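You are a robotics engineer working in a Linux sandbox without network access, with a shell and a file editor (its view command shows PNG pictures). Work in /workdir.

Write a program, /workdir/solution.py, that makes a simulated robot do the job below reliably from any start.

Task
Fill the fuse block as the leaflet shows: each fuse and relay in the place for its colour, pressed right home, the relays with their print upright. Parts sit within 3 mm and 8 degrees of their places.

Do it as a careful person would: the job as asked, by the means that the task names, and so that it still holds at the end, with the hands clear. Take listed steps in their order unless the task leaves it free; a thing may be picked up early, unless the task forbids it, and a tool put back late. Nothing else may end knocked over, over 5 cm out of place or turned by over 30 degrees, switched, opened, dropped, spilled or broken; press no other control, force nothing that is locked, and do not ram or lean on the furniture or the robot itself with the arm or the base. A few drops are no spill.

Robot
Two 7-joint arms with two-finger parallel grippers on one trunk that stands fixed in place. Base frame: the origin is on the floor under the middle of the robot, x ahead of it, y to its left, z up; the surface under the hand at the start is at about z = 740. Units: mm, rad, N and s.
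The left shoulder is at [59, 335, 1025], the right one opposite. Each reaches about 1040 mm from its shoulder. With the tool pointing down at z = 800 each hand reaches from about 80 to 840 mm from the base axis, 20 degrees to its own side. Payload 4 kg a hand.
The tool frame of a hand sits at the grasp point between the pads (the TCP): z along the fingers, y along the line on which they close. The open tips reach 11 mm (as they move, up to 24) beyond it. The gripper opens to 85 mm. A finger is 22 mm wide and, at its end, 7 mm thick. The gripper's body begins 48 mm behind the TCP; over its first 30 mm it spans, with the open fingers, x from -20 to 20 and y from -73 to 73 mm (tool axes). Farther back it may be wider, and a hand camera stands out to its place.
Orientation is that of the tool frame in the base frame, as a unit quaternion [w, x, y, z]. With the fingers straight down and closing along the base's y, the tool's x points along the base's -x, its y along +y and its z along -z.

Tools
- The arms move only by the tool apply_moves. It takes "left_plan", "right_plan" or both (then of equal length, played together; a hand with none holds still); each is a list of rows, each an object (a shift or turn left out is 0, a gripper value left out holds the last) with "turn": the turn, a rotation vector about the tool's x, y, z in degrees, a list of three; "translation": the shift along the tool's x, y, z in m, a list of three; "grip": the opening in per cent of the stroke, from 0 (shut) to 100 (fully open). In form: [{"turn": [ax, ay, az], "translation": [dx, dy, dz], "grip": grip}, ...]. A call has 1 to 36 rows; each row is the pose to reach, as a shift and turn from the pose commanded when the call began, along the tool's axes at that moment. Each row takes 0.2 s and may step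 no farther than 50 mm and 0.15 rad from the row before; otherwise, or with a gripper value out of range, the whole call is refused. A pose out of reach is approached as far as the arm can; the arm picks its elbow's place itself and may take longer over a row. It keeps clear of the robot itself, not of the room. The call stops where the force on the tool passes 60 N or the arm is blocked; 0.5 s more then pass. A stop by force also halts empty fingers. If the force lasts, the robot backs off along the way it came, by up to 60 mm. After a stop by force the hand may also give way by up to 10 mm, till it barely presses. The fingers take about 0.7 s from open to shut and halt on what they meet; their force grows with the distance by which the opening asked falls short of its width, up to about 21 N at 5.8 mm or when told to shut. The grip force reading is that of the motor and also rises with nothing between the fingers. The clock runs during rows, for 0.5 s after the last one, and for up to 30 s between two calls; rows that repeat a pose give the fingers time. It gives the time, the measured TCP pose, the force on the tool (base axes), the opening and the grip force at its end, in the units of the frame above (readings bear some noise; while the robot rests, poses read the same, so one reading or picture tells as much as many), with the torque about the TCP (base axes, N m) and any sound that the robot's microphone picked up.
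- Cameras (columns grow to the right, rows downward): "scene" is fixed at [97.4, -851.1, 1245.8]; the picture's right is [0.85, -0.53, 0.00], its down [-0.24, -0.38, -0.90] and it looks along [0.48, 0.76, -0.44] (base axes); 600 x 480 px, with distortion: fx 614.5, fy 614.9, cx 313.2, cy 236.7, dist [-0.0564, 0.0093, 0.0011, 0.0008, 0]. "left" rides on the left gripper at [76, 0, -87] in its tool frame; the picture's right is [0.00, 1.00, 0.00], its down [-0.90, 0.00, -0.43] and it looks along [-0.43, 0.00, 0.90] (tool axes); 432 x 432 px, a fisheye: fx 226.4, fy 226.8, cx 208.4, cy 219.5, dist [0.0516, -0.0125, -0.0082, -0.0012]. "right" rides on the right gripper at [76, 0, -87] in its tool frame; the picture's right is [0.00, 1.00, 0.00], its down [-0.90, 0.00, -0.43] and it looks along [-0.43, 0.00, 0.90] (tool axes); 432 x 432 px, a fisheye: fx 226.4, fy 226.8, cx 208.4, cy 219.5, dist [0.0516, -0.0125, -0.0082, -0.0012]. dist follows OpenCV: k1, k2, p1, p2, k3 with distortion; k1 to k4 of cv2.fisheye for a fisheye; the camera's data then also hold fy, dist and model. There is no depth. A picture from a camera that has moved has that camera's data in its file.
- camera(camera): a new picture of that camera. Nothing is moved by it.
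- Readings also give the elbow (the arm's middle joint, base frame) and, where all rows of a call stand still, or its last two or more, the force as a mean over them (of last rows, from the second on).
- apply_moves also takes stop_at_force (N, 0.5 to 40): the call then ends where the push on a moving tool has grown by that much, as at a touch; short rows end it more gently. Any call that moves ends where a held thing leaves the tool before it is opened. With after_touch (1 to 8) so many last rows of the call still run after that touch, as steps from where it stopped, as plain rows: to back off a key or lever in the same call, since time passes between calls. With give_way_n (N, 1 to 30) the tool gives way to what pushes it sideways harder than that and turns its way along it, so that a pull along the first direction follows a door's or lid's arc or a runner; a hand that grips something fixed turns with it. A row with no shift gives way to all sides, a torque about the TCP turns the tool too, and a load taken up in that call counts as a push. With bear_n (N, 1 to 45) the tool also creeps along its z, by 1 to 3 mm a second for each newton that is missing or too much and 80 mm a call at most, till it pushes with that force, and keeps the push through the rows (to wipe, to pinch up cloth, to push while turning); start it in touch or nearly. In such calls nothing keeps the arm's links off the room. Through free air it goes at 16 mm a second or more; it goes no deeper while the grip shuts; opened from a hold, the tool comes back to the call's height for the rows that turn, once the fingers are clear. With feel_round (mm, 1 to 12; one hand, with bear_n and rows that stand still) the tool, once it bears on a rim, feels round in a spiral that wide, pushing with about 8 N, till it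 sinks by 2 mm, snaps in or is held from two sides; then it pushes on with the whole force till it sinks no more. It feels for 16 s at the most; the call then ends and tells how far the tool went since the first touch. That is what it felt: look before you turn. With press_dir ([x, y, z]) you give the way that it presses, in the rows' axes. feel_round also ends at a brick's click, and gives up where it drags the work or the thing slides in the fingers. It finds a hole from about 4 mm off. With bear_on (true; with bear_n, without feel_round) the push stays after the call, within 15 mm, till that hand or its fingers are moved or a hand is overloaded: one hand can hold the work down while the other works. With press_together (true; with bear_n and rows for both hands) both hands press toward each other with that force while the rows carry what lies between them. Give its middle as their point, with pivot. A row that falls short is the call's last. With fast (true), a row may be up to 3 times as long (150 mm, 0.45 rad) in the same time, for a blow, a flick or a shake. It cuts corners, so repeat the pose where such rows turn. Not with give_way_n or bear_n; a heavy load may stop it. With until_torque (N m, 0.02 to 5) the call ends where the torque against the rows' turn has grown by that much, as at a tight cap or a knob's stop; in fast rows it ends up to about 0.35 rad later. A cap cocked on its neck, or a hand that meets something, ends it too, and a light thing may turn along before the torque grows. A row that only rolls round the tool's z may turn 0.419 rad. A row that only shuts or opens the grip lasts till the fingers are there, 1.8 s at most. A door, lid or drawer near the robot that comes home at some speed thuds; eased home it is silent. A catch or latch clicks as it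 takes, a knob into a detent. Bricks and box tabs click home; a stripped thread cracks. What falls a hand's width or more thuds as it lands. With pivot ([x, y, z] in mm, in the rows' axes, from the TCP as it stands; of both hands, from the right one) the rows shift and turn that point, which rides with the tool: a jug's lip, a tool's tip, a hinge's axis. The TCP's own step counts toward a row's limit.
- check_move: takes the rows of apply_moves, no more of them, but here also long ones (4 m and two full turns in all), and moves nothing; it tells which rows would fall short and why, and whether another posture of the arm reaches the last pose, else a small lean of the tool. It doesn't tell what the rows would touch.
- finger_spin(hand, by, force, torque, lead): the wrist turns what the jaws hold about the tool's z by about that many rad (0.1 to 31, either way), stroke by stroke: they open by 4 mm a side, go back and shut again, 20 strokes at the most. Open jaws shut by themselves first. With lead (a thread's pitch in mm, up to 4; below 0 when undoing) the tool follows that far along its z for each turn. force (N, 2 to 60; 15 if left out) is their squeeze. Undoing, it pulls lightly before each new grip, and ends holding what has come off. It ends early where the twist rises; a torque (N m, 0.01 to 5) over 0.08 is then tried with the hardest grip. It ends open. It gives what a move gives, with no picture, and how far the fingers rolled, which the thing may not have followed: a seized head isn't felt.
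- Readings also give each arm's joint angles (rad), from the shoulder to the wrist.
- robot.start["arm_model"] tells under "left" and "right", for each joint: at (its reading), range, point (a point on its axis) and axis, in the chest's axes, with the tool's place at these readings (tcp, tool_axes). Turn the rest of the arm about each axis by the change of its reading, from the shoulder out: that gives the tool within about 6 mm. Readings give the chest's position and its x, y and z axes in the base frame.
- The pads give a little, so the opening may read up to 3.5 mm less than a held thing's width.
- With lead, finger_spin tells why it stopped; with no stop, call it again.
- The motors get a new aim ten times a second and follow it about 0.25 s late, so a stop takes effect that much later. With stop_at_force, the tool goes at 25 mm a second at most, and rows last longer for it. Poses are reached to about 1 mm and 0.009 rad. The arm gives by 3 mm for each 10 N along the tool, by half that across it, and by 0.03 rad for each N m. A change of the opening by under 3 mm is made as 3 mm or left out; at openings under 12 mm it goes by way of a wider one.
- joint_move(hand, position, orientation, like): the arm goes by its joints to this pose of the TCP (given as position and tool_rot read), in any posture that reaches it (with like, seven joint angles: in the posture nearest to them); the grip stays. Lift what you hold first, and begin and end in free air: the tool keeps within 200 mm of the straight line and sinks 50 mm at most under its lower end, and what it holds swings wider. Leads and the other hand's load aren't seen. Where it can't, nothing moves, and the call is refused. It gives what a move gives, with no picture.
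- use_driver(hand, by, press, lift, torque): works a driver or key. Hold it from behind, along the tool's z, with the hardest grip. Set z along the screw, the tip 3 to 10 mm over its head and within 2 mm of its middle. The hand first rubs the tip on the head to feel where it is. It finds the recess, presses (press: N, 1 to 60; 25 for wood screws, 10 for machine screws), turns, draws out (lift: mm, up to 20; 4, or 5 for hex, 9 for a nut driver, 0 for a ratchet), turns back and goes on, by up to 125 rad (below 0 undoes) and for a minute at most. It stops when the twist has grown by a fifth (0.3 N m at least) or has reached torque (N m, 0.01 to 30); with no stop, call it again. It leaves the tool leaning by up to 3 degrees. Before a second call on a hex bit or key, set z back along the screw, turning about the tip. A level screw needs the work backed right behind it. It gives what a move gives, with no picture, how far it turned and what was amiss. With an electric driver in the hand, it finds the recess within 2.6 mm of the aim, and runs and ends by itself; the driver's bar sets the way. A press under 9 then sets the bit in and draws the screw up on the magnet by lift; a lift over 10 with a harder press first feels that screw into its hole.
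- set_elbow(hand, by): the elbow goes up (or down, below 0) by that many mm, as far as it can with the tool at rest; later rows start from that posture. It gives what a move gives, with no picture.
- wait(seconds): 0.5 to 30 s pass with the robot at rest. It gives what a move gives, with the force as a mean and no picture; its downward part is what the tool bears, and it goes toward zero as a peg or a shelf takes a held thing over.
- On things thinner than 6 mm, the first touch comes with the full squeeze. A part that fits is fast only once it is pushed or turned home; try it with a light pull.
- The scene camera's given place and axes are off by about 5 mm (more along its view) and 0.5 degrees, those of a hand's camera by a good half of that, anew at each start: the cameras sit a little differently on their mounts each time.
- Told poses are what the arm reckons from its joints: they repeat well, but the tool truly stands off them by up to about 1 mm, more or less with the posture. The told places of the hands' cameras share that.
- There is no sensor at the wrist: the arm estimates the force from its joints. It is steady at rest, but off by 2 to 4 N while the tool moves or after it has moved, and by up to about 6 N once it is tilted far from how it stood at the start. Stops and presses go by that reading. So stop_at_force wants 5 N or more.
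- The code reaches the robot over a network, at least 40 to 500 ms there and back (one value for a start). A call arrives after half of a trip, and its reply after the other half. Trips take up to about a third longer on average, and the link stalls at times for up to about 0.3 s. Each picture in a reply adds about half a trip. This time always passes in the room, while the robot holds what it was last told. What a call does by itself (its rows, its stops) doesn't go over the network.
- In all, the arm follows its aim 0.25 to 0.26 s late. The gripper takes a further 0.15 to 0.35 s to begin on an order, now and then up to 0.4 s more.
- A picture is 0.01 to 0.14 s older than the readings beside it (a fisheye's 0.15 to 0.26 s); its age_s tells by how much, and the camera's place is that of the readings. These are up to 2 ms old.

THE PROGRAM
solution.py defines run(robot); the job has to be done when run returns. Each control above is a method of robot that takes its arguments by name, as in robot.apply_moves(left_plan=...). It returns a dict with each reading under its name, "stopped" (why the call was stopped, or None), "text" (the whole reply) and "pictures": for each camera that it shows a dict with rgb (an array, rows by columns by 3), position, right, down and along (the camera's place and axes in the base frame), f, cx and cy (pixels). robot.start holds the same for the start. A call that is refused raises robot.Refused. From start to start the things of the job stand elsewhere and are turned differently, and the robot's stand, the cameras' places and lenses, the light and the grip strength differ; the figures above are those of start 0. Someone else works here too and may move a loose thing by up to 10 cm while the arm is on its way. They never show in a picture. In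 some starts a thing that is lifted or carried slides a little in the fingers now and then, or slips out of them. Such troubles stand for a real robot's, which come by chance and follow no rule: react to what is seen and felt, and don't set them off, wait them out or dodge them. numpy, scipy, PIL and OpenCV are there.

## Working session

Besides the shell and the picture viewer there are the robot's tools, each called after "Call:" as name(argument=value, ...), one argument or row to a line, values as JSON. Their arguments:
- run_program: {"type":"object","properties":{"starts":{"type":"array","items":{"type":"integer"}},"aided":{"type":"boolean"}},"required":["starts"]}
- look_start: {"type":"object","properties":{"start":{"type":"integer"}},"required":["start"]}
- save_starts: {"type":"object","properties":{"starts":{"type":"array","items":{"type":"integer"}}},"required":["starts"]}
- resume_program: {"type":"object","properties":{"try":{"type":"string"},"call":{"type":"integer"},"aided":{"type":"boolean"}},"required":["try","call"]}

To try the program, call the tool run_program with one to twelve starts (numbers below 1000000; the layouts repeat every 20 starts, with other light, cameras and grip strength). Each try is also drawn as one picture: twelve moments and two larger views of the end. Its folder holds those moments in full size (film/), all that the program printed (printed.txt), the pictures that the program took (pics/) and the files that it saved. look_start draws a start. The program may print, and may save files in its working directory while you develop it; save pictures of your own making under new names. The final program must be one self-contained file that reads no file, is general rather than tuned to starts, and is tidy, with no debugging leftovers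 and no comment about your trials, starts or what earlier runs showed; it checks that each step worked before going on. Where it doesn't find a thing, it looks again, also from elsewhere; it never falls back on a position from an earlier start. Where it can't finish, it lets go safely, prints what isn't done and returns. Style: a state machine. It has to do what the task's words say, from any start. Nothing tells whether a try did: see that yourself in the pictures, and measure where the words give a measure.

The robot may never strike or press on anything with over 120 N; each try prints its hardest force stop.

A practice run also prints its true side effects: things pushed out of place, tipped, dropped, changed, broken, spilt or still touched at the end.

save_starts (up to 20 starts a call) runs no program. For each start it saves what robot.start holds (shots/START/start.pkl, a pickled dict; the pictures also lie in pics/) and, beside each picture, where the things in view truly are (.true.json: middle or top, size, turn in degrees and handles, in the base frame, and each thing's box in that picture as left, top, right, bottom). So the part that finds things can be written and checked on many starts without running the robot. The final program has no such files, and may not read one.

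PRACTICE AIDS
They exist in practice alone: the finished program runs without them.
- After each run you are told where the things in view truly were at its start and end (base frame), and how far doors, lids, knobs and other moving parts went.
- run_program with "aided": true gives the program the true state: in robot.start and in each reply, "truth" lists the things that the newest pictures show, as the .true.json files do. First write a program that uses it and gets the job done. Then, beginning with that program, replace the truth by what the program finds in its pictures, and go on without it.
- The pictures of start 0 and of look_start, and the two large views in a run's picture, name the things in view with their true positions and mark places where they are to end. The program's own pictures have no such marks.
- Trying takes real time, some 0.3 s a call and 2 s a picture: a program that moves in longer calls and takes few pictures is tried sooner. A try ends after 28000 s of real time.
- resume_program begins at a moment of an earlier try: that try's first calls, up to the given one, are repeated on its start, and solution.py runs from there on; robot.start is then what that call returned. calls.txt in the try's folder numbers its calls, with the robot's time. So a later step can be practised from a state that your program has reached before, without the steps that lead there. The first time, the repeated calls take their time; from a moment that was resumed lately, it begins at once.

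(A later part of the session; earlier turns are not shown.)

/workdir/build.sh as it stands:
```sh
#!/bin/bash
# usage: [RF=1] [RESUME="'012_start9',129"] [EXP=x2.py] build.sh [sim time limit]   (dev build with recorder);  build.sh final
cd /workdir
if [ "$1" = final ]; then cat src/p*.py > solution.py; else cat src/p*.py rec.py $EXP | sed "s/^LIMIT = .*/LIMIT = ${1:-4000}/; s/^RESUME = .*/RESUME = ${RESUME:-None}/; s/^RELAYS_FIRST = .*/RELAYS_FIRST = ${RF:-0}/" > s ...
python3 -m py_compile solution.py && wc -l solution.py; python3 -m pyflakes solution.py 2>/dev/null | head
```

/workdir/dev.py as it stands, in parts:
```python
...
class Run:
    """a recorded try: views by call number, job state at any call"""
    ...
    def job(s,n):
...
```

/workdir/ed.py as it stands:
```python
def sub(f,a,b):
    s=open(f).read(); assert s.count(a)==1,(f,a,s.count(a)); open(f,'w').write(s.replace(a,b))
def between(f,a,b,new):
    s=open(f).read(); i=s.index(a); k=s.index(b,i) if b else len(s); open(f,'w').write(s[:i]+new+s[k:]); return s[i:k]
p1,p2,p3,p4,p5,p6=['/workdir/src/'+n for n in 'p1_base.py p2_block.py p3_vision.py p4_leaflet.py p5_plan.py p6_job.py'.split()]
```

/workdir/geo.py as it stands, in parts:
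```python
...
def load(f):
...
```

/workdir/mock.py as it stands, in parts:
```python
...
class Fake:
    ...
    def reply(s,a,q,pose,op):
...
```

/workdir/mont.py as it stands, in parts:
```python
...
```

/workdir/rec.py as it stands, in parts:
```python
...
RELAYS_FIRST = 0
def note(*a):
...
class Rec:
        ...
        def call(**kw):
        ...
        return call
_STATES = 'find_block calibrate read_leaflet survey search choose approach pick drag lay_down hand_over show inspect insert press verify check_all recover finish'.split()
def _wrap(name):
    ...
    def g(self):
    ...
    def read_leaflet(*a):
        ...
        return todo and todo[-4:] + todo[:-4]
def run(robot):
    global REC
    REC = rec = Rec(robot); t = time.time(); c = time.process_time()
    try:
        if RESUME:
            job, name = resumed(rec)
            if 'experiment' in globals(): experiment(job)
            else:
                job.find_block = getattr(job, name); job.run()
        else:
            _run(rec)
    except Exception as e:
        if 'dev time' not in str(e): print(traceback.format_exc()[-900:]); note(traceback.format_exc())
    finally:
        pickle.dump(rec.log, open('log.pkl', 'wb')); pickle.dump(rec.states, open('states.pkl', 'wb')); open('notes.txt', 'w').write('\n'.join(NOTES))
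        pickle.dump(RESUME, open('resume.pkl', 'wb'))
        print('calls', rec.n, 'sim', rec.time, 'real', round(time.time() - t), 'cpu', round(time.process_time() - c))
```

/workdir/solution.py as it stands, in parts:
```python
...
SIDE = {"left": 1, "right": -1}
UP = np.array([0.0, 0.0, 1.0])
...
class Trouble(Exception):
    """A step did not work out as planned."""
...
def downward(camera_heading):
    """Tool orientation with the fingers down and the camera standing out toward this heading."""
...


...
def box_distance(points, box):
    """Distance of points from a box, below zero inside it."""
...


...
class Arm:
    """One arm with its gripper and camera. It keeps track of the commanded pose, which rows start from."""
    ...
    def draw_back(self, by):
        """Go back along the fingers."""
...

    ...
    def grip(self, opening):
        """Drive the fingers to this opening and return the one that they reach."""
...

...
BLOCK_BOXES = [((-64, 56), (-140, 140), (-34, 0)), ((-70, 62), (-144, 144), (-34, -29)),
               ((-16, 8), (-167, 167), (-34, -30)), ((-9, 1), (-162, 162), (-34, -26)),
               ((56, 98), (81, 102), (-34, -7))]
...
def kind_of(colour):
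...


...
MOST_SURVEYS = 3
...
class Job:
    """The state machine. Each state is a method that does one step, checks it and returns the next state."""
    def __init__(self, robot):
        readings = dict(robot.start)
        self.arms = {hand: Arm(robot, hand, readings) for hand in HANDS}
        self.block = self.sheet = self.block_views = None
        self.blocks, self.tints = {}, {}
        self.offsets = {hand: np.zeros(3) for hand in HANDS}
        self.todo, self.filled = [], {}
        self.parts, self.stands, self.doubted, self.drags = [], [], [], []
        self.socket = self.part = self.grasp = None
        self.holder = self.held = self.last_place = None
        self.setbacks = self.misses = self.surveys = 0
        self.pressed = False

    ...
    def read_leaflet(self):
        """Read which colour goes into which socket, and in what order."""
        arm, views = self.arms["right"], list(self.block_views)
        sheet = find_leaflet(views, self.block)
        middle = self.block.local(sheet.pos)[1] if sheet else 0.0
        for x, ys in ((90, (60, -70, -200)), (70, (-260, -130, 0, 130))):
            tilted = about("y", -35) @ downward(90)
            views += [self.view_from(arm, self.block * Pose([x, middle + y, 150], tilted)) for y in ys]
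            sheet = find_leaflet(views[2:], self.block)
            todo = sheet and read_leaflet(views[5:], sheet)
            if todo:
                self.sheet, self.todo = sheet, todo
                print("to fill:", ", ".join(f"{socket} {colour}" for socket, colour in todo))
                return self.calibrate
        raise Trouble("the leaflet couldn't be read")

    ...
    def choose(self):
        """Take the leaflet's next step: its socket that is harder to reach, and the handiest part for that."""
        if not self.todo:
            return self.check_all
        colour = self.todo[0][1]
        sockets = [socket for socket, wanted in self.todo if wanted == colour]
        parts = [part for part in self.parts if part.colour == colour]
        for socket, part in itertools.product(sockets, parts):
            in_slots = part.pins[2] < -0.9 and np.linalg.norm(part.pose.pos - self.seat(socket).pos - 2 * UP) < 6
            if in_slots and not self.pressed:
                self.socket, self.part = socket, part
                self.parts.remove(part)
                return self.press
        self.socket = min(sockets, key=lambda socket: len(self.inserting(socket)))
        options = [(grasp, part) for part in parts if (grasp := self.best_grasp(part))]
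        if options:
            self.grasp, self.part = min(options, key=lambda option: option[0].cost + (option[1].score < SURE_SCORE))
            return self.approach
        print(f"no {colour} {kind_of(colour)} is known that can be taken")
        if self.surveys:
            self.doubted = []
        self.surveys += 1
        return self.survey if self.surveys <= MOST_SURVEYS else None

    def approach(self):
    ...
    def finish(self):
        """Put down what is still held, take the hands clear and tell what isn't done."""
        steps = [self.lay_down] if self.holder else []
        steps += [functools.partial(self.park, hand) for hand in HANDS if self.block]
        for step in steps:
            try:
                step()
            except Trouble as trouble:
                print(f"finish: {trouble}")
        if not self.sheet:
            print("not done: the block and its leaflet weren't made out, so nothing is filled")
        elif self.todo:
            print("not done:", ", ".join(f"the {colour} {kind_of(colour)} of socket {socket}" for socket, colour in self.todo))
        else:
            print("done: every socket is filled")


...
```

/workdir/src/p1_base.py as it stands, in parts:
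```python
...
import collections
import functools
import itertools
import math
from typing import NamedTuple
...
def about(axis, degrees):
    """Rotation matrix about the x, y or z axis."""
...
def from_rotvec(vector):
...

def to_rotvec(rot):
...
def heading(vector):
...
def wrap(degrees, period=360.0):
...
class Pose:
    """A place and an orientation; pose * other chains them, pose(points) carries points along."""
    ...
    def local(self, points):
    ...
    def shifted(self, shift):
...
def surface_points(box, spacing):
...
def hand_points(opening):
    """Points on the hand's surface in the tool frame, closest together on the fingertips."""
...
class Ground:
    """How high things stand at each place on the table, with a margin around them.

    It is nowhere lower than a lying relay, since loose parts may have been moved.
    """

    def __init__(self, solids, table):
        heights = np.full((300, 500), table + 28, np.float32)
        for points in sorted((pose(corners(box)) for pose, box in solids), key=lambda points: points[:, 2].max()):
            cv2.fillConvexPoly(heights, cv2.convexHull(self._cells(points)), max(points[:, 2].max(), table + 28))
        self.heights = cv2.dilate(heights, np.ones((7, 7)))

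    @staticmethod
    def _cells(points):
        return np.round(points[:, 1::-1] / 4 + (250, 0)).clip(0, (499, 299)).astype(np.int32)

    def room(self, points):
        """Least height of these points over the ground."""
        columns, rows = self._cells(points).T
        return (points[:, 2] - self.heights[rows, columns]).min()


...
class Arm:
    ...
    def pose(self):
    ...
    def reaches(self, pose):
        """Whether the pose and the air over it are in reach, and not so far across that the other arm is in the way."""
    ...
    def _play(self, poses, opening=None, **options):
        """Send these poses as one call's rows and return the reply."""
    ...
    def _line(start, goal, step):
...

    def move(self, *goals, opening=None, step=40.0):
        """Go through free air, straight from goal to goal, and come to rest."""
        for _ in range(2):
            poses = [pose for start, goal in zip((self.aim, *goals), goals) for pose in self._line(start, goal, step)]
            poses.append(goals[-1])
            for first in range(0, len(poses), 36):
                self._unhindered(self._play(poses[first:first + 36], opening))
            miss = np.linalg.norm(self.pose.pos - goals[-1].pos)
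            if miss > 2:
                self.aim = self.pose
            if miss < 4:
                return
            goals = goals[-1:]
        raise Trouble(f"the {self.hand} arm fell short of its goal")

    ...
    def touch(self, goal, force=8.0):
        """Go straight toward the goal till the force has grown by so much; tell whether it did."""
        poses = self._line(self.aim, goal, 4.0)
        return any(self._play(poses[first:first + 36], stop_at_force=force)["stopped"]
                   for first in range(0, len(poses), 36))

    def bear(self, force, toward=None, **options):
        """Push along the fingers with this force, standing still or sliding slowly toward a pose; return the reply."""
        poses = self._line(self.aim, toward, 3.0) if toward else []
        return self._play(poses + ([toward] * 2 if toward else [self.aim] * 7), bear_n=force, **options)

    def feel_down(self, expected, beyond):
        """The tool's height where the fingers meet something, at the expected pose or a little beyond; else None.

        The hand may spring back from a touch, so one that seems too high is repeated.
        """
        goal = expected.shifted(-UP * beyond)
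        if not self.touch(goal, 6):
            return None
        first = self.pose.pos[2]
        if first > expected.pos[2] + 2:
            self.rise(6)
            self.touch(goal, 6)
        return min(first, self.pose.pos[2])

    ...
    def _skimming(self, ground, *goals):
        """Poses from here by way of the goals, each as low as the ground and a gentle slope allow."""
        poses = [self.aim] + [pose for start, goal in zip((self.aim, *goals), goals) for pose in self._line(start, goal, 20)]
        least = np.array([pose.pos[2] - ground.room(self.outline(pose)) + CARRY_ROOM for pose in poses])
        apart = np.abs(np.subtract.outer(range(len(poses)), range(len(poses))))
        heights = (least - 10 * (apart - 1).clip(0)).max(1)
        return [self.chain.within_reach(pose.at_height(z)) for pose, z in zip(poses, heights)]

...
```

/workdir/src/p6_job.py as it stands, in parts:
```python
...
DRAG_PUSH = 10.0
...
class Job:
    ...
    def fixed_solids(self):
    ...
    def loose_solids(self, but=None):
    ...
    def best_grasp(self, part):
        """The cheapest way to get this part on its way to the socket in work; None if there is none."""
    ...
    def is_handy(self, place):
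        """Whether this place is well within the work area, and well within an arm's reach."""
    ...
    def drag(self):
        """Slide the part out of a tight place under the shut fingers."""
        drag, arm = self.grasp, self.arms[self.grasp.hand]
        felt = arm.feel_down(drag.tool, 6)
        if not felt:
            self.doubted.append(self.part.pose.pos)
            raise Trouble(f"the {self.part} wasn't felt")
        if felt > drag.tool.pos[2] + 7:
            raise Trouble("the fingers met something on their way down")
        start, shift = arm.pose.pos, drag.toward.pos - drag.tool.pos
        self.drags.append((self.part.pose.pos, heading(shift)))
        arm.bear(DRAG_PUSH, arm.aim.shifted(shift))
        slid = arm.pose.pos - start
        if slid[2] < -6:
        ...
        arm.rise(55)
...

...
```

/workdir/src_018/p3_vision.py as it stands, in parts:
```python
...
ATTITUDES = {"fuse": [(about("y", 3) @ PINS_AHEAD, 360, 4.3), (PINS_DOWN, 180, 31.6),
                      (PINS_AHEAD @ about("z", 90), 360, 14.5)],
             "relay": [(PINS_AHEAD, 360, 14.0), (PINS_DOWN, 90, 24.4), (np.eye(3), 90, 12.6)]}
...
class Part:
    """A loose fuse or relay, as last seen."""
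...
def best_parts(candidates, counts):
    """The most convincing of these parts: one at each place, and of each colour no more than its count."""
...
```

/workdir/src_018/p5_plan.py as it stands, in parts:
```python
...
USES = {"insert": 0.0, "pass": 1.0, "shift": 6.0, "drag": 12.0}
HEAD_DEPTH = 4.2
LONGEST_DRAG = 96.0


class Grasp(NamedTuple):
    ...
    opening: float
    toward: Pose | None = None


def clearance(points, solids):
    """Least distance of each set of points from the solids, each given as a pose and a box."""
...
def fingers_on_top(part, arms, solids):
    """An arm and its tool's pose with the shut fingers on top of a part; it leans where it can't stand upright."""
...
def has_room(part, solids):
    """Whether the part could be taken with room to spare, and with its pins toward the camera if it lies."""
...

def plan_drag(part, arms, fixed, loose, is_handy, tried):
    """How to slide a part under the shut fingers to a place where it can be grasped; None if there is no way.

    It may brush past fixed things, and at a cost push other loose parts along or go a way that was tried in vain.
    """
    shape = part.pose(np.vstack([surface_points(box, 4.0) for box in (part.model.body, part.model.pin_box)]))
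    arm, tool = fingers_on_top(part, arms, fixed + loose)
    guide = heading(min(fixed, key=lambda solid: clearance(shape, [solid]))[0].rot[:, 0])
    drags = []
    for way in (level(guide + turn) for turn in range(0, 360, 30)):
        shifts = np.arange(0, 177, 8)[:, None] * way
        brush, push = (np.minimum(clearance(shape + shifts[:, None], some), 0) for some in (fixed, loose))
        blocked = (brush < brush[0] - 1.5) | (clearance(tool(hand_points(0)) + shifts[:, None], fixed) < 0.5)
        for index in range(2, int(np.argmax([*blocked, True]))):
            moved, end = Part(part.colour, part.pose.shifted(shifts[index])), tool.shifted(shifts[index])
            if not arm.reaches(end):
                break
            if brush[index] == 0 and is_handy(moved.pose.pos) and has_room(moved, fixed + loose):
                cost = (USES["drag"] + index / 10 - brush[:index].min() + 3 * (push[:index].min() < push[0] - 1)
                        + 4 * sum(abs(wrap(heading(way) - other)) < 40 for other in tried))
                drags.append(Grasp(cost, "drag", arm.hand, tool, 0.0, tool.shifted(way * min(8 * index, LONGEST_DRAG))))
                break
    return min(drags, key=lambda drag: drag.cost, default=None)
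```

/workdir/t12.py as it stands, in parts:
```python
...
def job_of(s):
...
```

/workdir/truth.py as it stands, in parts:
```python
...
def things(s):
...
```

View /workdir/v/t.png

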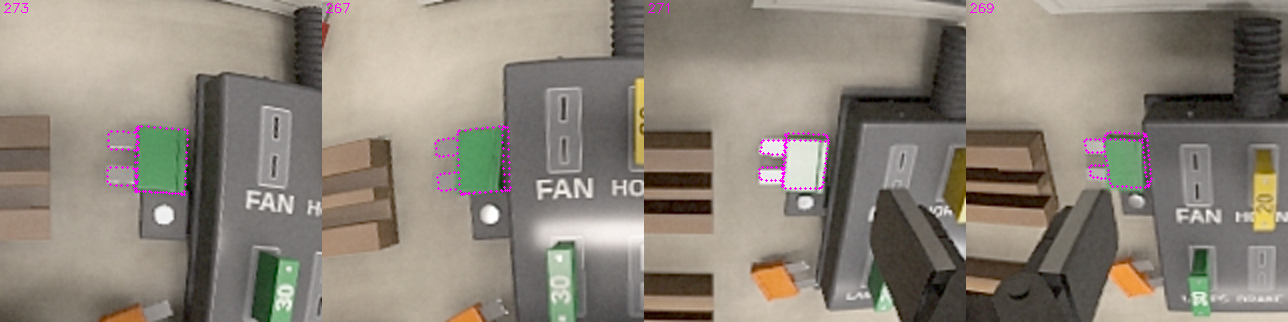

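```bash
cd /workdir && cat > e.py <<'E'
from ed import *
sub(p1,"import functools\n","import functools\nimport heapq\n")
between(p1,"    def bear(self, force, toward=None","    def feel_down(",'''    def bear(self, force, *goals, **options):
        """Push along the fingers with this force, standing still or sliding slowly along the goals; return the reply.

        A slide ends early where it doesn't fit into one call.
        """
        poses = self._lines(goals, 3.0)[:34] or [self.aim] * 5
        return self._play(poses + poses[-1:] * 2, bear_n=force, **options)

''')
between(p1,"    @staticmethod\n    def _line(","    def move(self",'''    def _lines(self, goals, step):
        """Poses in straight lines from here by way of the goals, at most this step apart."""
        poses = []
        for start, goal in zip((self.aim, *goals), goals):
            turn = to_rotvec(start.rot.T @ goal.rot)
            count = math.ceil(max(np.linalg.norm(goal.pos - start.pos) / step, np.linalg.norm(turn) / 0.12) - 0.01)
            poses += [Pose(start.pos + (goal.pos - start.pos) * k / count, start.rot @ from_rotvec(turn * k / count))
                      for k in range(1, count + 1)]
        return poses

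''')
sub(p1,'''            poses = [pose for start, goal in zip((self.aim, *goals), goals) for pose in self._line(start, goal, step)]
            poses.append(goals[-1])
''','''            poses = [*self._lines(goals, step), goals[-1]]
''')
sub(p1,"poses = self._line(self.aim, goal, 4.0)","poses = self._lines([goal], 4.0)")
sub(p1,"poses = [self.aim] + [pose for start, goal in zip((self.aim, *goals), goals) for pose in self._line(start, goal, 20)]","poses = [self.aim, *self._lines(goals, 20)]")
sub(p5,"LONGEST_DRAG = 96.0\n","DRAG_STEP = 8.0\n")
sub(p5,"    toward: Pose | None = None\n","    shifts: tuple = ()\n")
between(p5,"def plan_drag(",None,'''def plan_drag(part, arms, fixed, loose, is_handy, tried):
    """The cheapest way to slide a part under the shut fingers to a place where it can be grasped; None if there is none.

    At a cost it may brush past fixed things, push other loose parts along or go a way that was tried in vain.
    """
    shape = part.pose(np.vstack([surface_points(box, 4.0) for box in (part.model.body, part.model.pin_box)]))
    arm, tool = fingers_on_top(part, arms, fixed + loose)
    fingers, overlap = tool(hand_points(0)), max(0, -clearance(shape, fixed))
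    guide = heading(min(fixed, key=lambda solid: clearance(shape, [solid]))[0].rot[:, 0])
    axes = DRAG_STEP * about("z", guide)[:, :2]

    @functools.cache
    def toll(cell):
        shift = axes @ cell
        brush, push = (max(0, -clearance(shape + shift, some)) for some in (fixed, loose))
        if (math.hypot(*cell) > 22 or brush > overlap + 3.5 or clearance(fingers + shift, fixed) < 0.5
                or not arm.reaches(tool.shifted(shift))):
            return math.inf
        return 0.1 + 0.25 * brush + 0.08 * push + 0.5 * sum(abs(wrap(heading(shift) - way)) < 40 for way in tried)

    queue, reached = [(0.0, [(0, 0)], (0, 0))], set()
    while queue:
        cost, cells, last_step = heapq.heappop(queue)
        if cells[-1] in reached:
            continue
        reached.add(cells[-1])
        moved = Part(part.colour, part.pose.shifted(axes @ cells[-1]))
        if (len(cells) > 2 and is_handy(moved.pose.pos) and clearance(shape + axes @ cells[-1], fixed) > 0
                and has_room(moved, fixed + loose)):
            return Grasp(USES["drag"] + cost, "drag", arm.hand, tool, 0.0, tuple(axes @ cell for cell in cells[1:]))
        for step in itertools.product((-1, 0, 1), repeat=2):
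            cell = (cells[-1][0] + step[0], cells[-1][1] + step[1])
            if cell not in reached and toll(cell) < math.inf:
                more = toll(cell) * math.hypot(*step) + 0.05 * math.dist(step, last_step)
                heapq.heappush(queue, (cost + more, [*cells, cell], step))
    return None
''')
sub(p6,'''        start, shift = arm.pose.pos, drag.toward.pos - drag.tool.pos
        self.drags.append((self.part.pose.pos, heading(shift)))
        arm.bear(DRAG_PUSH, arm.aim.shifted(shift))
''','''        start = arm.pose.pos
        self.drags.append((self.part.pose.pos, heading(drag.shifts[:3][-1])))
        arm.bear(DRAG_PUSH, *map(arm.aim.shifted, drag.shifts))
''')
E
python3 e.py && grep -n "_line(\|toward" src/*.py | head; export OMP_NUM_THREADS=1 OPENBLAS_NUM_THREADS=1; cat t12.py | head -40 | cut -c1-200
```

```text
src/p1_base.py:71:    """Tool orientation with the fingers down and the camera standing out toward this heading."""
src/p1_base.py:287:        """This pose, shifted level toward or away from the shoulder as far as is needed to reach it."""
src/p1_base.py:417:        """Go straight toward the goal till the force has grown by so much; tell whether it did."""
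src/p2_block.py:5:# The block's frame lies in its top face, midway between the rows, with x toward the far row.
src/p3_vision.py:179:# A part's frame lies in the middle of its body, with z toward the pins. In its socket x points to the far row.
src/p5_plan.py:52:    toward_pins = round(part.pins @ rot[:, 0])
src/p5_plan.py:55:        options = np.array([(ahead, aside, depth) for ahead in np.arange(-6, 7, 3.0) * (0.5 + 0.5 * abs(toward_pins)) + 3 * toward_pins
src/p5_plan.py:62:                 + 0.08 * np.abs(options[:, 0] - 6 * toward_pins) + 0.1 * np.abs(options[:, 1]))
src/p5_plan.py:116:    """Whether the part could be taken with room to spare, and with its pins toward the camera if it lies."""
from dev import *
C=pickle.load(open('calib.pkl','rb'))
class R: pass
def job_of(s):
    r=R(); r.start=pickle.load(open(f'shots/{s}/start.pkl','rb')); j=Job(r)
    P,st,sh=pickle.load(open(f'v/world{s}.pkl','rb'))
    j.block=Pose(*C[s]['left'][:2]); j.sheet=Pose(*sh); j.stands=[(STANDS[k],Pose(p,r)) for k,p,r in st]; j.parts=[Part(c,Pose(p,r),sc) for c,p,r,sc in P]
    j.todo=list(zip([2, 8, 0, 10, 3, 7, 4, 9, 1, 11, 6, 12, 5, 13],[c for c in ('yellow','green','orange','red','blue','grey','white') for _ in (0,1)]))
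    return j
if __name__=='__main__':
  for s in map(int,sys.argv[1:]):
    j=job_of(s); out=[]; t0=time.time()
    for a in j.arms.values(): a.middle=j.block.pos[1]
    while j.todo and len(out)<30:
        n=j.choose()
        if n!=j.approach: out.append('NONE '+j.todo[0][1]); j.todo.pop(0); continue
        g=j.grasp; base=USES[g.use]
        out.append(f"{j.part.colour[0]}:{g.use[0]}{g.hand[0]}"+(f'{g.cost-base:.1f}' if g.cost-base>1.2 else '')+(f'{(g.toward.pos-g.tool.pos)[:2].round()}' if g.use=='drag' else ''))
        if g.use=='drag': j.part.pose=j.part.pose.shifted(g.toward.pos-g.tool.pos); continue
        j.parts.remove(j.part); j.todo.remove((j.socket,j.part.colour)); j.filled[j.socket]=j.part.colour
    print(s,round(time.time()-t0),' '.join(out),flush=True)
```

```bash
cd /workdir && export OMP_NUM_THREADS=1 OPENBLAS_NUM_THREADS=1; sed -i "s/(g.toward.pos-g.tool.pos)\[:2\].round()/g.shifts[-1][:2].round()/; s/j.part.pose.shifted(g.toward.pos-g.tool.pos)/j.part.pose.shifted(g.shifts[:10][-1])/" t12.py && cat > t48.py <<'E'
from dev import *
r=Run('019_start20')
j=r.job(326); j.socket=10
p=[p for p in j.parts if p.colour=='green'][0]
for k in range(4):
    t=time.time(); g=j.best_grasp(p); print(g and (g.use,round(g.cost,1),np.array(g.shifts)[:,:2].tolist() if g.shifts else ''),round(time.time()-t,1))
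    if not g or g.use!='drag': break
    p.pose=p.pose.shifted(g.shifts[:10][-1])
E
python3 t48.py | cut -c1-400; (timeout 500 python3 t12.py 0 1 2 3 4 5 6 7 8 9 > v/a.txt & timeout 500 python3 t12.py 10 11 12 13 14 15 16 17 18 19 > v/b.txt; wait); cat v/a.txt v/b.txt | sed 's/ [yogrbw]:[ip][lr] / /g;s/ [yogrbw]:[ip][lr] / /g' | cut -c1-260
```

```text
('drag', 12.9, [[8.005272453996005, 7.9947240688652155], [8.0105466465614, 15.994722330295826], [0.015822577696184587, 23.99999478429183], [-7.984175683734426, 24.005268976857224], [-15.984173945165036, 24.01054316942262], [-23.984172206595645, 24.015817361988013]]) 0.8
('pass', np.float64(1.4), '') 0.1
0 10 g:pl2.3 r:pl b:dl1.4[-16.  96.] b:dl[-16.  16.] g:sr g:dr[  0. -80.] g:sr w:sr w:dr[16.  1.] w:pr
1 3 y:pl1.3 o:pl r:dl[  0. -16.] g:pr g:dr[ 16. -28.] w:pr
2 4 g:pl o:dl[-16.   0.] b:il g:dr[-16. -40.] w:pr
3 8 g:pl o:dl1.3[-16.  88.] r:dl[19. 58.] g:pr w:sr w:dr[ -4. -24.] w:pr
4 12 g:dl1.9[-48. -88.] g:dl[-24.  -8.] r:pl r:dl[ 0. 24.] r:dl1.2[-72. -32.] r:dl[-16.   0.] r:dl[ -0. -16.] r:dl[-16.   0.] r:dl[-16.   0.] r:dl[ -0. -16.] r:dl[-16.   0.] r:dl[-16.   0.] r:dl[-16.   0.] r:dl[ -0. -16.] r:dr[ -0. -16.] r:dr[ -0. -16.] r:dr[ 
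5 3 y:dl[16. -0.] g:dl[24. 16.] r:pl b:pl1.6 w:pr
6 6 g:dl[ 0. 32.] r:pl r:pl1.4 b:dl1.2[ 0. 96.] b:dl[ 0. 16.] g:sr1.3 w:dr[ -0. -24.] w:pr
7 4 y:sl o:pr o:dl[16. 72.] b:il b:pl1.3 w:dr[-39.  72.] w:pr
8 2 g:il o:dl[-32.   0.] b:pl g:sr g:dr[36.  3.] g:sr w:sr1.7
9 1 g:sl r:sl b:sl w:ir w:pr
10 2 g:pl1.9 o:dl[-16. -16.] r:pl3.3 g:sr g:sr w:dr[14. -7.] w:pr
11 6 g:pl r:dl1.4[-24. -88.] b:dl[ 0. 32.] g:dr[-10. -20.] w:dr[15. -6.] w:pr
12 6 g:dl[-1. 32.] r:pl1.5 r:dl[-16.  32.] b:pl2.1 g:sr w:sr w:dr[-3. 36.] w:pl
13 7 g:sl g:sl1.4 o:pl2.3 r:sl r:dl[-16. -32.] g:pr g:pr1.6 w:dr[-32.   0.] w:dr[ 0. 80.] w:pr
14 7 y:dl[ 24. -24.] g:dl[-56.   8.] r:pl r:dl[24. 32.] b:dl[24.  0.] b:dl[24.  0.] g:pr1.3 w:pr
15 8 y:dl[ 32. -56.] g:pl1.5 g:dl[ 8. 56.] r:sl r:dl[-16.  -0.] g:pr w:dr[15. 28.] w:pr
16 1 g:il r:pl g:sr g:sr w:pr1.6
17 2 g:il r:sl2.9 g:dr[ 8. 16.] w:sr w:dr[24. -1.] w:pr
18 6 g:pl o:dl1.6[ -24. -112.] o:dl[-24. -32.] b:pl b:dl[ 0. 72.] g:sr g:dr[-16.   0.] g:sr w:sr w:pr
19 3 y:dl1.2[-24. -80.] o:pr r:dl[-32.   0.] g:ir w:pr
```

```bash
cd /workdir && export OMP_NUM_THREADS=1 OPENBLAS_NUM_THREADS=1; python3 - <<'E'
from t12 import *
j=job_of(4)
for p in j.parts:
    if p.colour=='red': print(j.block.local(p.pose.pos),p.pose.pos,p.pose.rot[2],p.pins,p.score)
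import json
from truth import things
print([t for t in things(4) if 'red' in t['name']] if True else 0)
E
```

```text
[-22.96 172.94 -28.19] [556.46  52.83 745.81] [ 0.19  0.98 -0.05] [-0.81 -0.58 -0.05] 2.2494384625481416
[-30.21 303.83 -29.8 ] [549.51 183.74 744.2 ] [ 0.    1.   -0.09] [-0.98 -0.15 -0.09] 2.0988235201433043
[{'name': 'red fuse', 'centre': [551.0, 50.0, 747.0], 'size': [9.0, 29.0, 34.0], 'yaw': 140.0, 'tilt': 87, 'foot_top_z': [738.0, 755.0], 'box': [57, 167, 78, 192]}, {'name': 'red fuse', 'centre': [543.0, 183.0, 744.0], 'size': [9.0, 29.0, 34.0], 'yaw': -171.0, 'tilt': 87, 'foot_top_z': [738.0, 749.0], 'box': [121, 159, 142, 182]}]
```

```bash
cd /workdir && export OMP_NUM_THREADS=1 OPENBLAS_NUM_THREADS=1; cat > t49.py <<'E'
from t12 import *
seed=int(sys.argv[1]); rng=np.random.default_rng(seed); T=time.time(); N=0; res=collections.Counter(); out=[]
while time.time()-T<float(sys.argv[2]):
    s=int(rng.integers(20)); j=job_of(s)
    for a in j.arms.values(): a.middle=j.block.pos[1]
    k=int(rng.integers(14)); j.filled=dict(j.todo[:k]); j.todo=j.todo[k:]
    j.parts=best_parts(j.parts,collections.Counter(c for _,c in j.todo))
    j.socket,colour=j.todo[0]; c=[p for p in j.parts if p.colour==colour]
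    if not c: continue
    p=c[0]; att,_,h=ATTITUDES[p.kind][0]
    for _ in range(200):
        pos=j.block([rng.uniform(-235,200),rng.uniform(-480,560),-34+h]); p.pose=Pose(pos,about('z',rng.uniform(0,360))@att@about('z',90*int(rng.integers(4))*(p.kind=='relay')))
        shape=p.pose(np.vstack([surface_points(b,4.) for b in (p.model.body,p.model.pin_box)]))
        d=clearance(shape,j.fixed_solids()+j.loose_solids(but=p))
        if 0<d<12 or (d>0 and rng.random()<.05): break
    first=j.block.local(p.pose.pos); seq=''; t0=time.time()
    for _ in range(6):
        g=j.best_grasp(p)
        if not g: seq+='X'; break
        seq+=g.use[0]
        if g.use!='drag': break
        p.pose=p.pose.shifted(g.shifts[:10][-1])
    res[seq]+=1; N+=1
    if seq[-1] in 'Xd': out.append((s,p.kind,first[:2].round().tolist(),round(heading(p.pins)),seq,'base',j.block(first)[:2].round().tolist(),'sheet',j.sheet.local(j.block(first)).round().tolist(),round(time.time()-t0)))
print(N,dict(res))
for o in out: print(*o)
E
(timeout 500 python3 t49.py 1 240 > v/a.txt & timeout 500 python3 t49.py 2 240 > v/b.txt; wait); cat v/a.txt v/b.txt | cut -c1-200 | head -70
```

```text
835 {'p': 490, 'ds': 25, 'dp': 230, 'X': 35, 's': 49, 'ddp': 4, 'dds': 2}
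8 fuse [196.0, 275.0] -48 X base [776.0, 155.0] sheet [47.0, 226.0, -72.0] 0
9 fuse [192.0, -158.0] -93 X base [821.0, -127.0] sheet [51.0, -145.0, -80.0] 0
17 fuse [192.0, -48.0] -2 X base [721.0, -119.0] sheet [50.0, -52.0, -78.0] 0
16 fuse [181.0, -229.0] -109 X base [759.0, -299.0] sheet [51.0, -218.0, -79.0] 0
16 fuse [196.0, -118.0] -159 X base [775.0, -187.0] sheet [56.0, -106.0, -88.0] 0
15 fuse [165.0, -190.0] -1 X base [644.0, -158.0] sheet [47.0, -162.0, -73.0] 0
12 fuse [197.0, 57.0] 1 X base [777.0, -63.0] sheet [47.0, 77.0, -73.0] 0
12 fuse [90.0, 21.0] -70 X base [670.0, -99.0] sheet [-7.0, 43.0, 21.0] 2
15 relay [199.0, 18.0] 63 X base [677.0, 49.0] sheet [65.0, 48.0, -84.0] 0
16 fuse [193.0, -86.0] -105 X base [771.0, -156.0] sheet [53.0, -75.0, -84.0] 0
9 fuse [196.0, 76.0] 103 X base [825.0, 107.0] sheet [53.0, 89.0, -82.0] 0
8 fuse [182.0, -127.0] -161 X base [762.0, -248.0] sheet [54.0, -176.0, -86.0] 0
5 fuse [98.0, 16.0] 93 X base [578.0, -3.0] sheet [-5.0, 46.0, 17.0] 2
9 fuse [195.0, 173.0] 0 X base [824.0, 204.0] sheet [52.0, 186.0, -81.0] 0
6 fuse [194.0, 116.0] 116 X base [673.0, 96.0] sheet [50.0, 115.0, -78.0] 0
17 fuse [198.0, 155.0] -41 X base [727.0, 84.0] sheet [56.0, 150.0, -88.0] 0
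13 fuse [193.0, -155.0] 61 X base [772.0, -75.0] sheet [53.0, -144.0, -83.0] 0
8 fuse [186.0, -31.0] -49 X base [765.0, -151.0] sheet [52.0, -80.0, -82.0] 0
10 fuse [198.0, 39.0] -77 X base [777.0, -31.0] sheet [50.0, 38.0, -78.0] 0
17 fuse [196.0, 187.0] -110 X base [724.0, 116.0] sheet [55.0, 182.0, -87.0] 0
6 fuse [194.0, 175.0] 109 X base [673.0, 155.0] sheet [50.0, 174.0, -79.0] 0
8 fuse [190.0, -30.0] -59 X base [770.0, -150.0] sheet [55.0, -79.0, -86.0] 0
6 fuse [79.0, 22.0] 83 X base [558.0, 2.0] sheet [-8.0, 23.0, 23.0] 1
4 fuse [199.0, 15.0] 46 X base [778.0, -106.0] sheet [50.0, -40.0, -79.0] 0
16 fuse [184.0, -187.0] 96 X base [762.0, -257.0] sheet [51.0, -176.0, -80.0] 0
15 relay [192.0, -94.0] 50 X base [671.0, -62.0] sheet [66.0, -64.0, -86.0] 0
15 relay [191.0, -168.0] 39 X base [670.0, -137.0] sheet [68.0, -139.0, -89.0] 0
16 fuse [186.0, -163.0] 45 X base [765.0, -233.0] sheet [52.0, -152.0, -81.0] 0
0 relay [192.0, -248.0] -160 X base [719.0, -368.0] sheet [60.0, -228.0, -76.0] 0
15 fuse [183.0, -47.0] -82 X base [662.0, -15.0] sheet [51.0, -18.0, -79.0] 0
0 fuse [198.0, 206.0] -77 X base [726.0, 86.0] sheet [52.0, 227.0, -82.0] 0
9 fuse [198.0, -68.0] -152 X base [827.0, -38.0] sheet [54.0, -55.0, -84.0] 0
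8 relay [193.0, -175.0] 112 X base [773.0, -295.0] sheet [70.0, -223.0, -93.0] 0
10 fuse [199.0, 129.0] -69 X base [779.0, 60.0] sheet [51.0, 128.0, -79.0] 0
14 fuse [194.0, -98.0] 62 X base [673.0, -17.0] sheet [52.0, -158.0, -82.0] 0
893 {'dp': 280, 'p': 506, 'ds': 21, 's': 49, 'ddp': 10, 'X': 27}
17 fuse [194.0, 82.0] 125 X base [723.0, 11.0] sheet [53.0, 77.0, -83.0] 0
8 fuse [186.0, -112.0] -113 X base [766.0, -232.0] sheet [56.0, -161.0, -88.0] 0
15 relay [200.0, -32.0] -162 X base [678.0, -1.0] sheet [67.0, -2.0, -88.0] 0
3 fuse [181.0, 241.0] 148 X base [711.0, 170.0] sheet [47.0, 223.0, -72.0] 0
17 fuse [194.0, 199.0] -151 X base [722.0, 129.0] sheet [55.0, 195.0, -86.0] 0
13 fuse [192.0, -105.0] 13 X base [771.0, -24.0] sheet [51.0, -94.0, -80.0] 0
17 fuse [198.0, 163.0] 166 X base [727.0, 92.0] sheet [56.0, 158.0, -89.0] 0
1 fuse [194.0, 198.0] -60 X base [724.0, 178.0] sheet [50.0, 160.0, -78.0] 0
17 fuse [191.0, -174.0] 7 X base [719.0, -244.0] sheet [47.0, -177.0, -73.0] 0
17 fuse [185.0, 220.0] 96 X base [713.0, 149.0] sheet [50.0, 216.0, -79.0] 0
7 fuse [199.0, -195.0] 7 X base [778.0, -166.0] sheet [50.0, -198.0, -79.0] 0
17 fuse [199.0, 60.0] -33 X base [727.0, -10.0] sheet [55.0, 56.0, -86.0] 0
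2 fuse [196.0, -176.0] 85 X base [724.0, -198.0] sheet [53.0, -136.0, -83.0] 0
1 fuse [200.0, 249.0] 58 X base [729.0, 228.0] sheet [51.0, 210.0, -81.0] 0
0 fuse [197.0, -183.0] 61 X base [724.0, -303.0] sheet [54.0, -162.0, -84.0] 0
2 fuse [198.0, -92.0] -44 X base [727.0, -114.0] sheet [52.0, -52.0, -82.0] 0
8 fuse [193.0, -28.0] 143 X base [773.0, -148.0] sheet [56.0, -77.0, -89.0] 0
16 fuse [196.0, -13.0] 123 X base [775.0, -83.0] sheet [53.0, -2.0, -84.0] 0
9 fuse [78.0, 3.0] -89 X base [706.0, 34.0] sheet [-7.0, 16.0, 20.0] 0
10 fuse [198.0, 91.0] -30 X base [777.0, 21.0] sheet [50.0, 89.0, -78.0] 0
16 relay [190.0, -188.0] 85 X base [768.0, -258.0] sheet [63.0, -177.0, -80.0] 0
13 relay [196.0, -242.0] 118 X base [775.0, -161.0] sheet [65.0, -230.0, -84.0] 0
17 fuse [179.0, 234.0] -38 X base [708.0, 163.0] sheet [48.0, 230.0, -74.0] 0
3 fuse [191.0, 164.0] 22 X base [721.0, 92.0] sheet [50.0, 146.0, -78.0] 0
15 relay [192.0, -83.0] -61 X base [671.0, -52.0] sheet [65.0, -54.0, -84.0] 0
0 fuse [200.0, 23.0] -25 X base [727.0, -97.0] sheet [54.0, 44.0, -85.0] 0
9 fuse [183.0, 208.0] 25 X base [812.0, 238.0] sheet [46.0, 220.0, -70.0] 0
```

```bash
cd /workdir && export OMP_NUM_THREADS=1 OPENBLAS_NUM_THREADS=1; python3 t43.py 019 | cut -c1-200; python3 t45.py 019 | grep -v block | awk '{print $1,$4,$5,"q3",$12,$14}' | paste - - ; cat > e.py <<'E'
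from ed import *
sub(p6,"        self.todo, self.filled = [], {}\n","        self.plan, self.todo, self.put_off, self.filled = [], [], [], {}\n")
sub(p6,'''            todo = sheet and read_leaflet(views[5:], sheet)
            if todo:
                self.sheet, self.todo = sheet, todo
                print("to fill:", ", ".join(f"{socket} {colour}" for socket, colour in todo))
''','''            plan = sheet and read_leaflet(views[5:], sheet)
            if plan:
                self.sheet, self.plan, self.todo = sheet, plan, list(plan)
                print("to fill:", ", ".join(f"{socket} {colour}" for socket, colour in plan))
''')
sub(p6,'''        return self.survey if self.surveys <= MOST_SURVEYS else None
''','''        return self.survey if self.surveys <= MOST_SURVEYS else self.pass_over

    def pass_over(self):
        """Go on without the step that can't be done now. It is tried once more at the end."""
        step = self.todo.pop(0)
        if step not in self.put_off:
            self.put_off.append(step)
            self.todo.append(step)
        self.setbacks = self.surveys = 0
        return self.choose
''')
between(p6,"        if not self.sheet:\n            print(\"not done","\n\ndef run(robot)",'''        missing = [f"the {colour} {kind_of(colour)} of socket {socket}" for socket, colour in self.plan if socket not in self.filled]
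        if not self.plan:
            print("not done: the block and its leaflet weren't made out, so nothing is filled")
        elif missing:
            print("not done:", ", ".join(missing))
        else:
            print("done: every socket is filled")
''')
sub('rec.py',"_STATES = 'find_block","_STATES = 'pass_over find_block")
sub('rec.py',"def run(robot):\n    global REC\n",'''INJECT = 0
if INJECT:
    # my own practice faults: open the fingers over the block or a stand, or set a relay on its head
    _carry, _move = Job.carry, Arm.move
    _inj = dict(done=set(), job=None, rng=None)
    def carry(self, tool):
        if _inj['rng'] is None: _inj['rng'] = np.random.default_rng(int(abs(self.block.pos.sum()) * 1000) + INJECT)
        rng, arm = _inj['rng'], self.holder
        state = REC.states[-1][0]
        if self.socket not in _inj['done'] and state == 'hand_over' and self.part.kind == 'relay' and rng.random() < 0.3:
            _inj['done'].add(self.socket)
            rot = max((downward(0) @ about('y', a) for a in (-52, 52)), key=lambda r: (r @ self.held.rot)[2, 2])
            rot = about('z', SIDE[arm.hand] * -70 * np.sign(rot[0, 2])) @ rot if rot[0, 2] > 0 else about('z', SIDE[arm.hand] * 110) @ rot
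            lowest = (np.vstack([self.held(self.part.model.outline), hand_points(40)]) @ rot[2]).min()
            spot = self.block([-135, 0, -34])
            goal = Pose(spot - (rot @ self.held.pos) * (1, 1, 0) - UP * (lowest - 3), rot)
            _carry(self, goal.shifted(UP * 30)); arm.move(goal); arm.grip(42); arm.draw_back(50)
            note('INJECT on head'); raise Trouble('injected: on its head')
        _inj['job'] = self if self.socket not in _inj['done'] and state in ('insert', 'hand_over', 'show') else None
        try: _carry(self, tool)
        finally: _inj['job'] = None
    def move(self, *goals, **kw):
        j, rng = _inj['job'], _inj['rng']
        if j and self is j.holder and len(goals) > 3:
            solids = [(j.block, BLOCK_BOXES[0])] + [(p, m.body) for m, p in j.stands]
            over = [k for k, g in enumerate(goals) if min(box_distance(p.local((g * j.held).pos)[:2], np.array(b)[:2]) for p, b in solids) < 4]
            over = [k for k in over if k > 1]
            if over and rng.random() < 0.5:
                _inj['done'].add(j.socket); k = over[rng.integers(len(over))]
                _move(self, *goals[:k + 1], **kw); self.grip(self.opening + 10)
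                note('INJECT drop at', j.block.local((self.pose * j.held).pos)); raise Trouble('injected: dropped')
        _move(self, *goals, **kw)
    Job.carry, Arm.move = carry, move
def run(robot):
    global REC
''')
sub('build.sh','s/^RELAYS_FIRST = .*/','s/^INJECT = .*/INJECT = ${INJ:-0}/; s/^RELAYS_FIRST = .*/')
E
python3 e.py && INJ=1 ./build.sh 2600 && grep -n "^INJECT" solution.py
```

```text
019_start28  pick      apply yellow fuse  at [-182  362   50] -> (array([-176,  363,    4]), 87, 6)
019_start28  hand_over apply green fuse   at [-115   29   42] -> (array([-115,   75,    4]), 87, 47)
019_start28  hand_over apply red fuse     at [-109   47   43] -> (array([-105,   92,    4]), 87, 45)
019_start28  lay_down  apply grey relay   at [ -20 -154   83] -> (array([  10, -190,   14]), 90, 47)
019_start31  insert    apply orange fuse  at [-115  -16   65] -> (array([-115,  -24,    4]), 87, 8)
019_start36  hand_over apply white relay  at [-116   -5   53] -> (array([-117,  -73,   19]), 0, 69)
8
left 558.0 12 q3 -1.152 0.063	right 373.0 115 q3 -0.361 0.616
left 459.0 305 q3 -0.876 0.855	right 560.0 453 q3 -1.058 0.618
left 533.0 12 q3 -0.974 0.733	right 506.0 663 q3 -0.991 0.489
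left 529.0 223 q3 -0.651 0.845	right 505.0 541 q3 -0.915 0.525
left 463.0 113 q3 -0.812 1.0	right 443.0 297 q3 -0.845 0.73
left 516.0 444 q3 -0.616 0.728	right 482.0 463 q3 -0.876 0.634
left 417.0 150 q3 -0.756 0.578	right 544.0 505 q3 -0.553 0.71
left 529.0 301 q3 -0.71 0.681	right 513.0 551 q3 -0.949 0.524
2053 solution.py
2004:INJECT = 1
```

```bash
cd /workdir && for s in 20 28; do sed -n 1,20p runs/019_start$s/notes.txt | grep " l " | cut -c1-150; python3 - <<E
import pickle
log=pickle.load(open('runs/019_start$s/log.pkl','rb'))
print([(n,x['left_elbow']) for n,(a,b,x) in enumerate(log[:45]) if 'left_elbow' in x and (n==0 or 'left_plan' in b or b.get('hand')=='left')][:6], log[0][2]['left_position'],log[0][2]['left_joint angles'])
E
done; sed -n 20,40p runs/019_start20/notes.txt | grep " l " | cut -c1-150
```

```text
[(0, [197.1, 437.8, 1407.9]), (28, [277.0, 132.9, 1326.9]), (29, [282.1, 129.0, 1321.0]), (31, [273.9, 99.0, 1304.1]), (33, [297.0, 165.1, 1329.9]), (35, [311.0, 172.2, 1323.9])] [467.6, 277.6, 1087.1] [-0.616, 0.44, -1.152, 1.429, 0.401, 1.525, 2.625]
[(0, [173.2, 415.0, 1421.0]), (28, [306.9, 128.1, 1299.0]), (29, [311.1, 124.9, 1294.0]), (31, [305.0, 92.0, 1270.1]), (33, [331.0, 157.9, 1296.9]), (35, [342.0, 168.9, 1293.1])] [459.7, 290.0, 1083.8] [-0.585, 0.354, -0.974, 1.466, 0.291, 1.477, 2.751]
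   [28] joint l 0 t 65.6 p [468.6, -60.3, 861.1] F [0.9, 0.6, -1.6] op 85.1 q [0.75, 0.77, -0.01, 1.32, 0.01, 1.05, -0.76] 
   [29] apply l 2 t 66.6 p [468.2, -60.2, 844.6] F [-1.5, -0.6, 0.4] op 85.1 q [0.75, 0.79, -0.01, 1.34, 0.01, 1.01, -0.77] 
   [31] apply l 5 t 68.4 p [468.0, -130.0, 904.9] F [-0.2, 0.7, 1.0] op 85.1 q [0.84, 0.84, -0.0, 1.02, 0.0, 1.28, -0.84] 
   [33] joint l 0 t 74.5 p [529.0, -20.6, 915.2] F [-1.3, -0.9, 0.2] op 85.1 q [0.63, 0.76, -0.03, 1.16, 0.02, 1.23, 0.92] 
   [35] apply l 4 t 76.2 p [528.3, 9.3, 854.7] F [0.0, 0.9, 1.0] op 85.1 q [0.58, 0.78, -0.03, 1.32, 0.03, 1.04, 0.95] 
```

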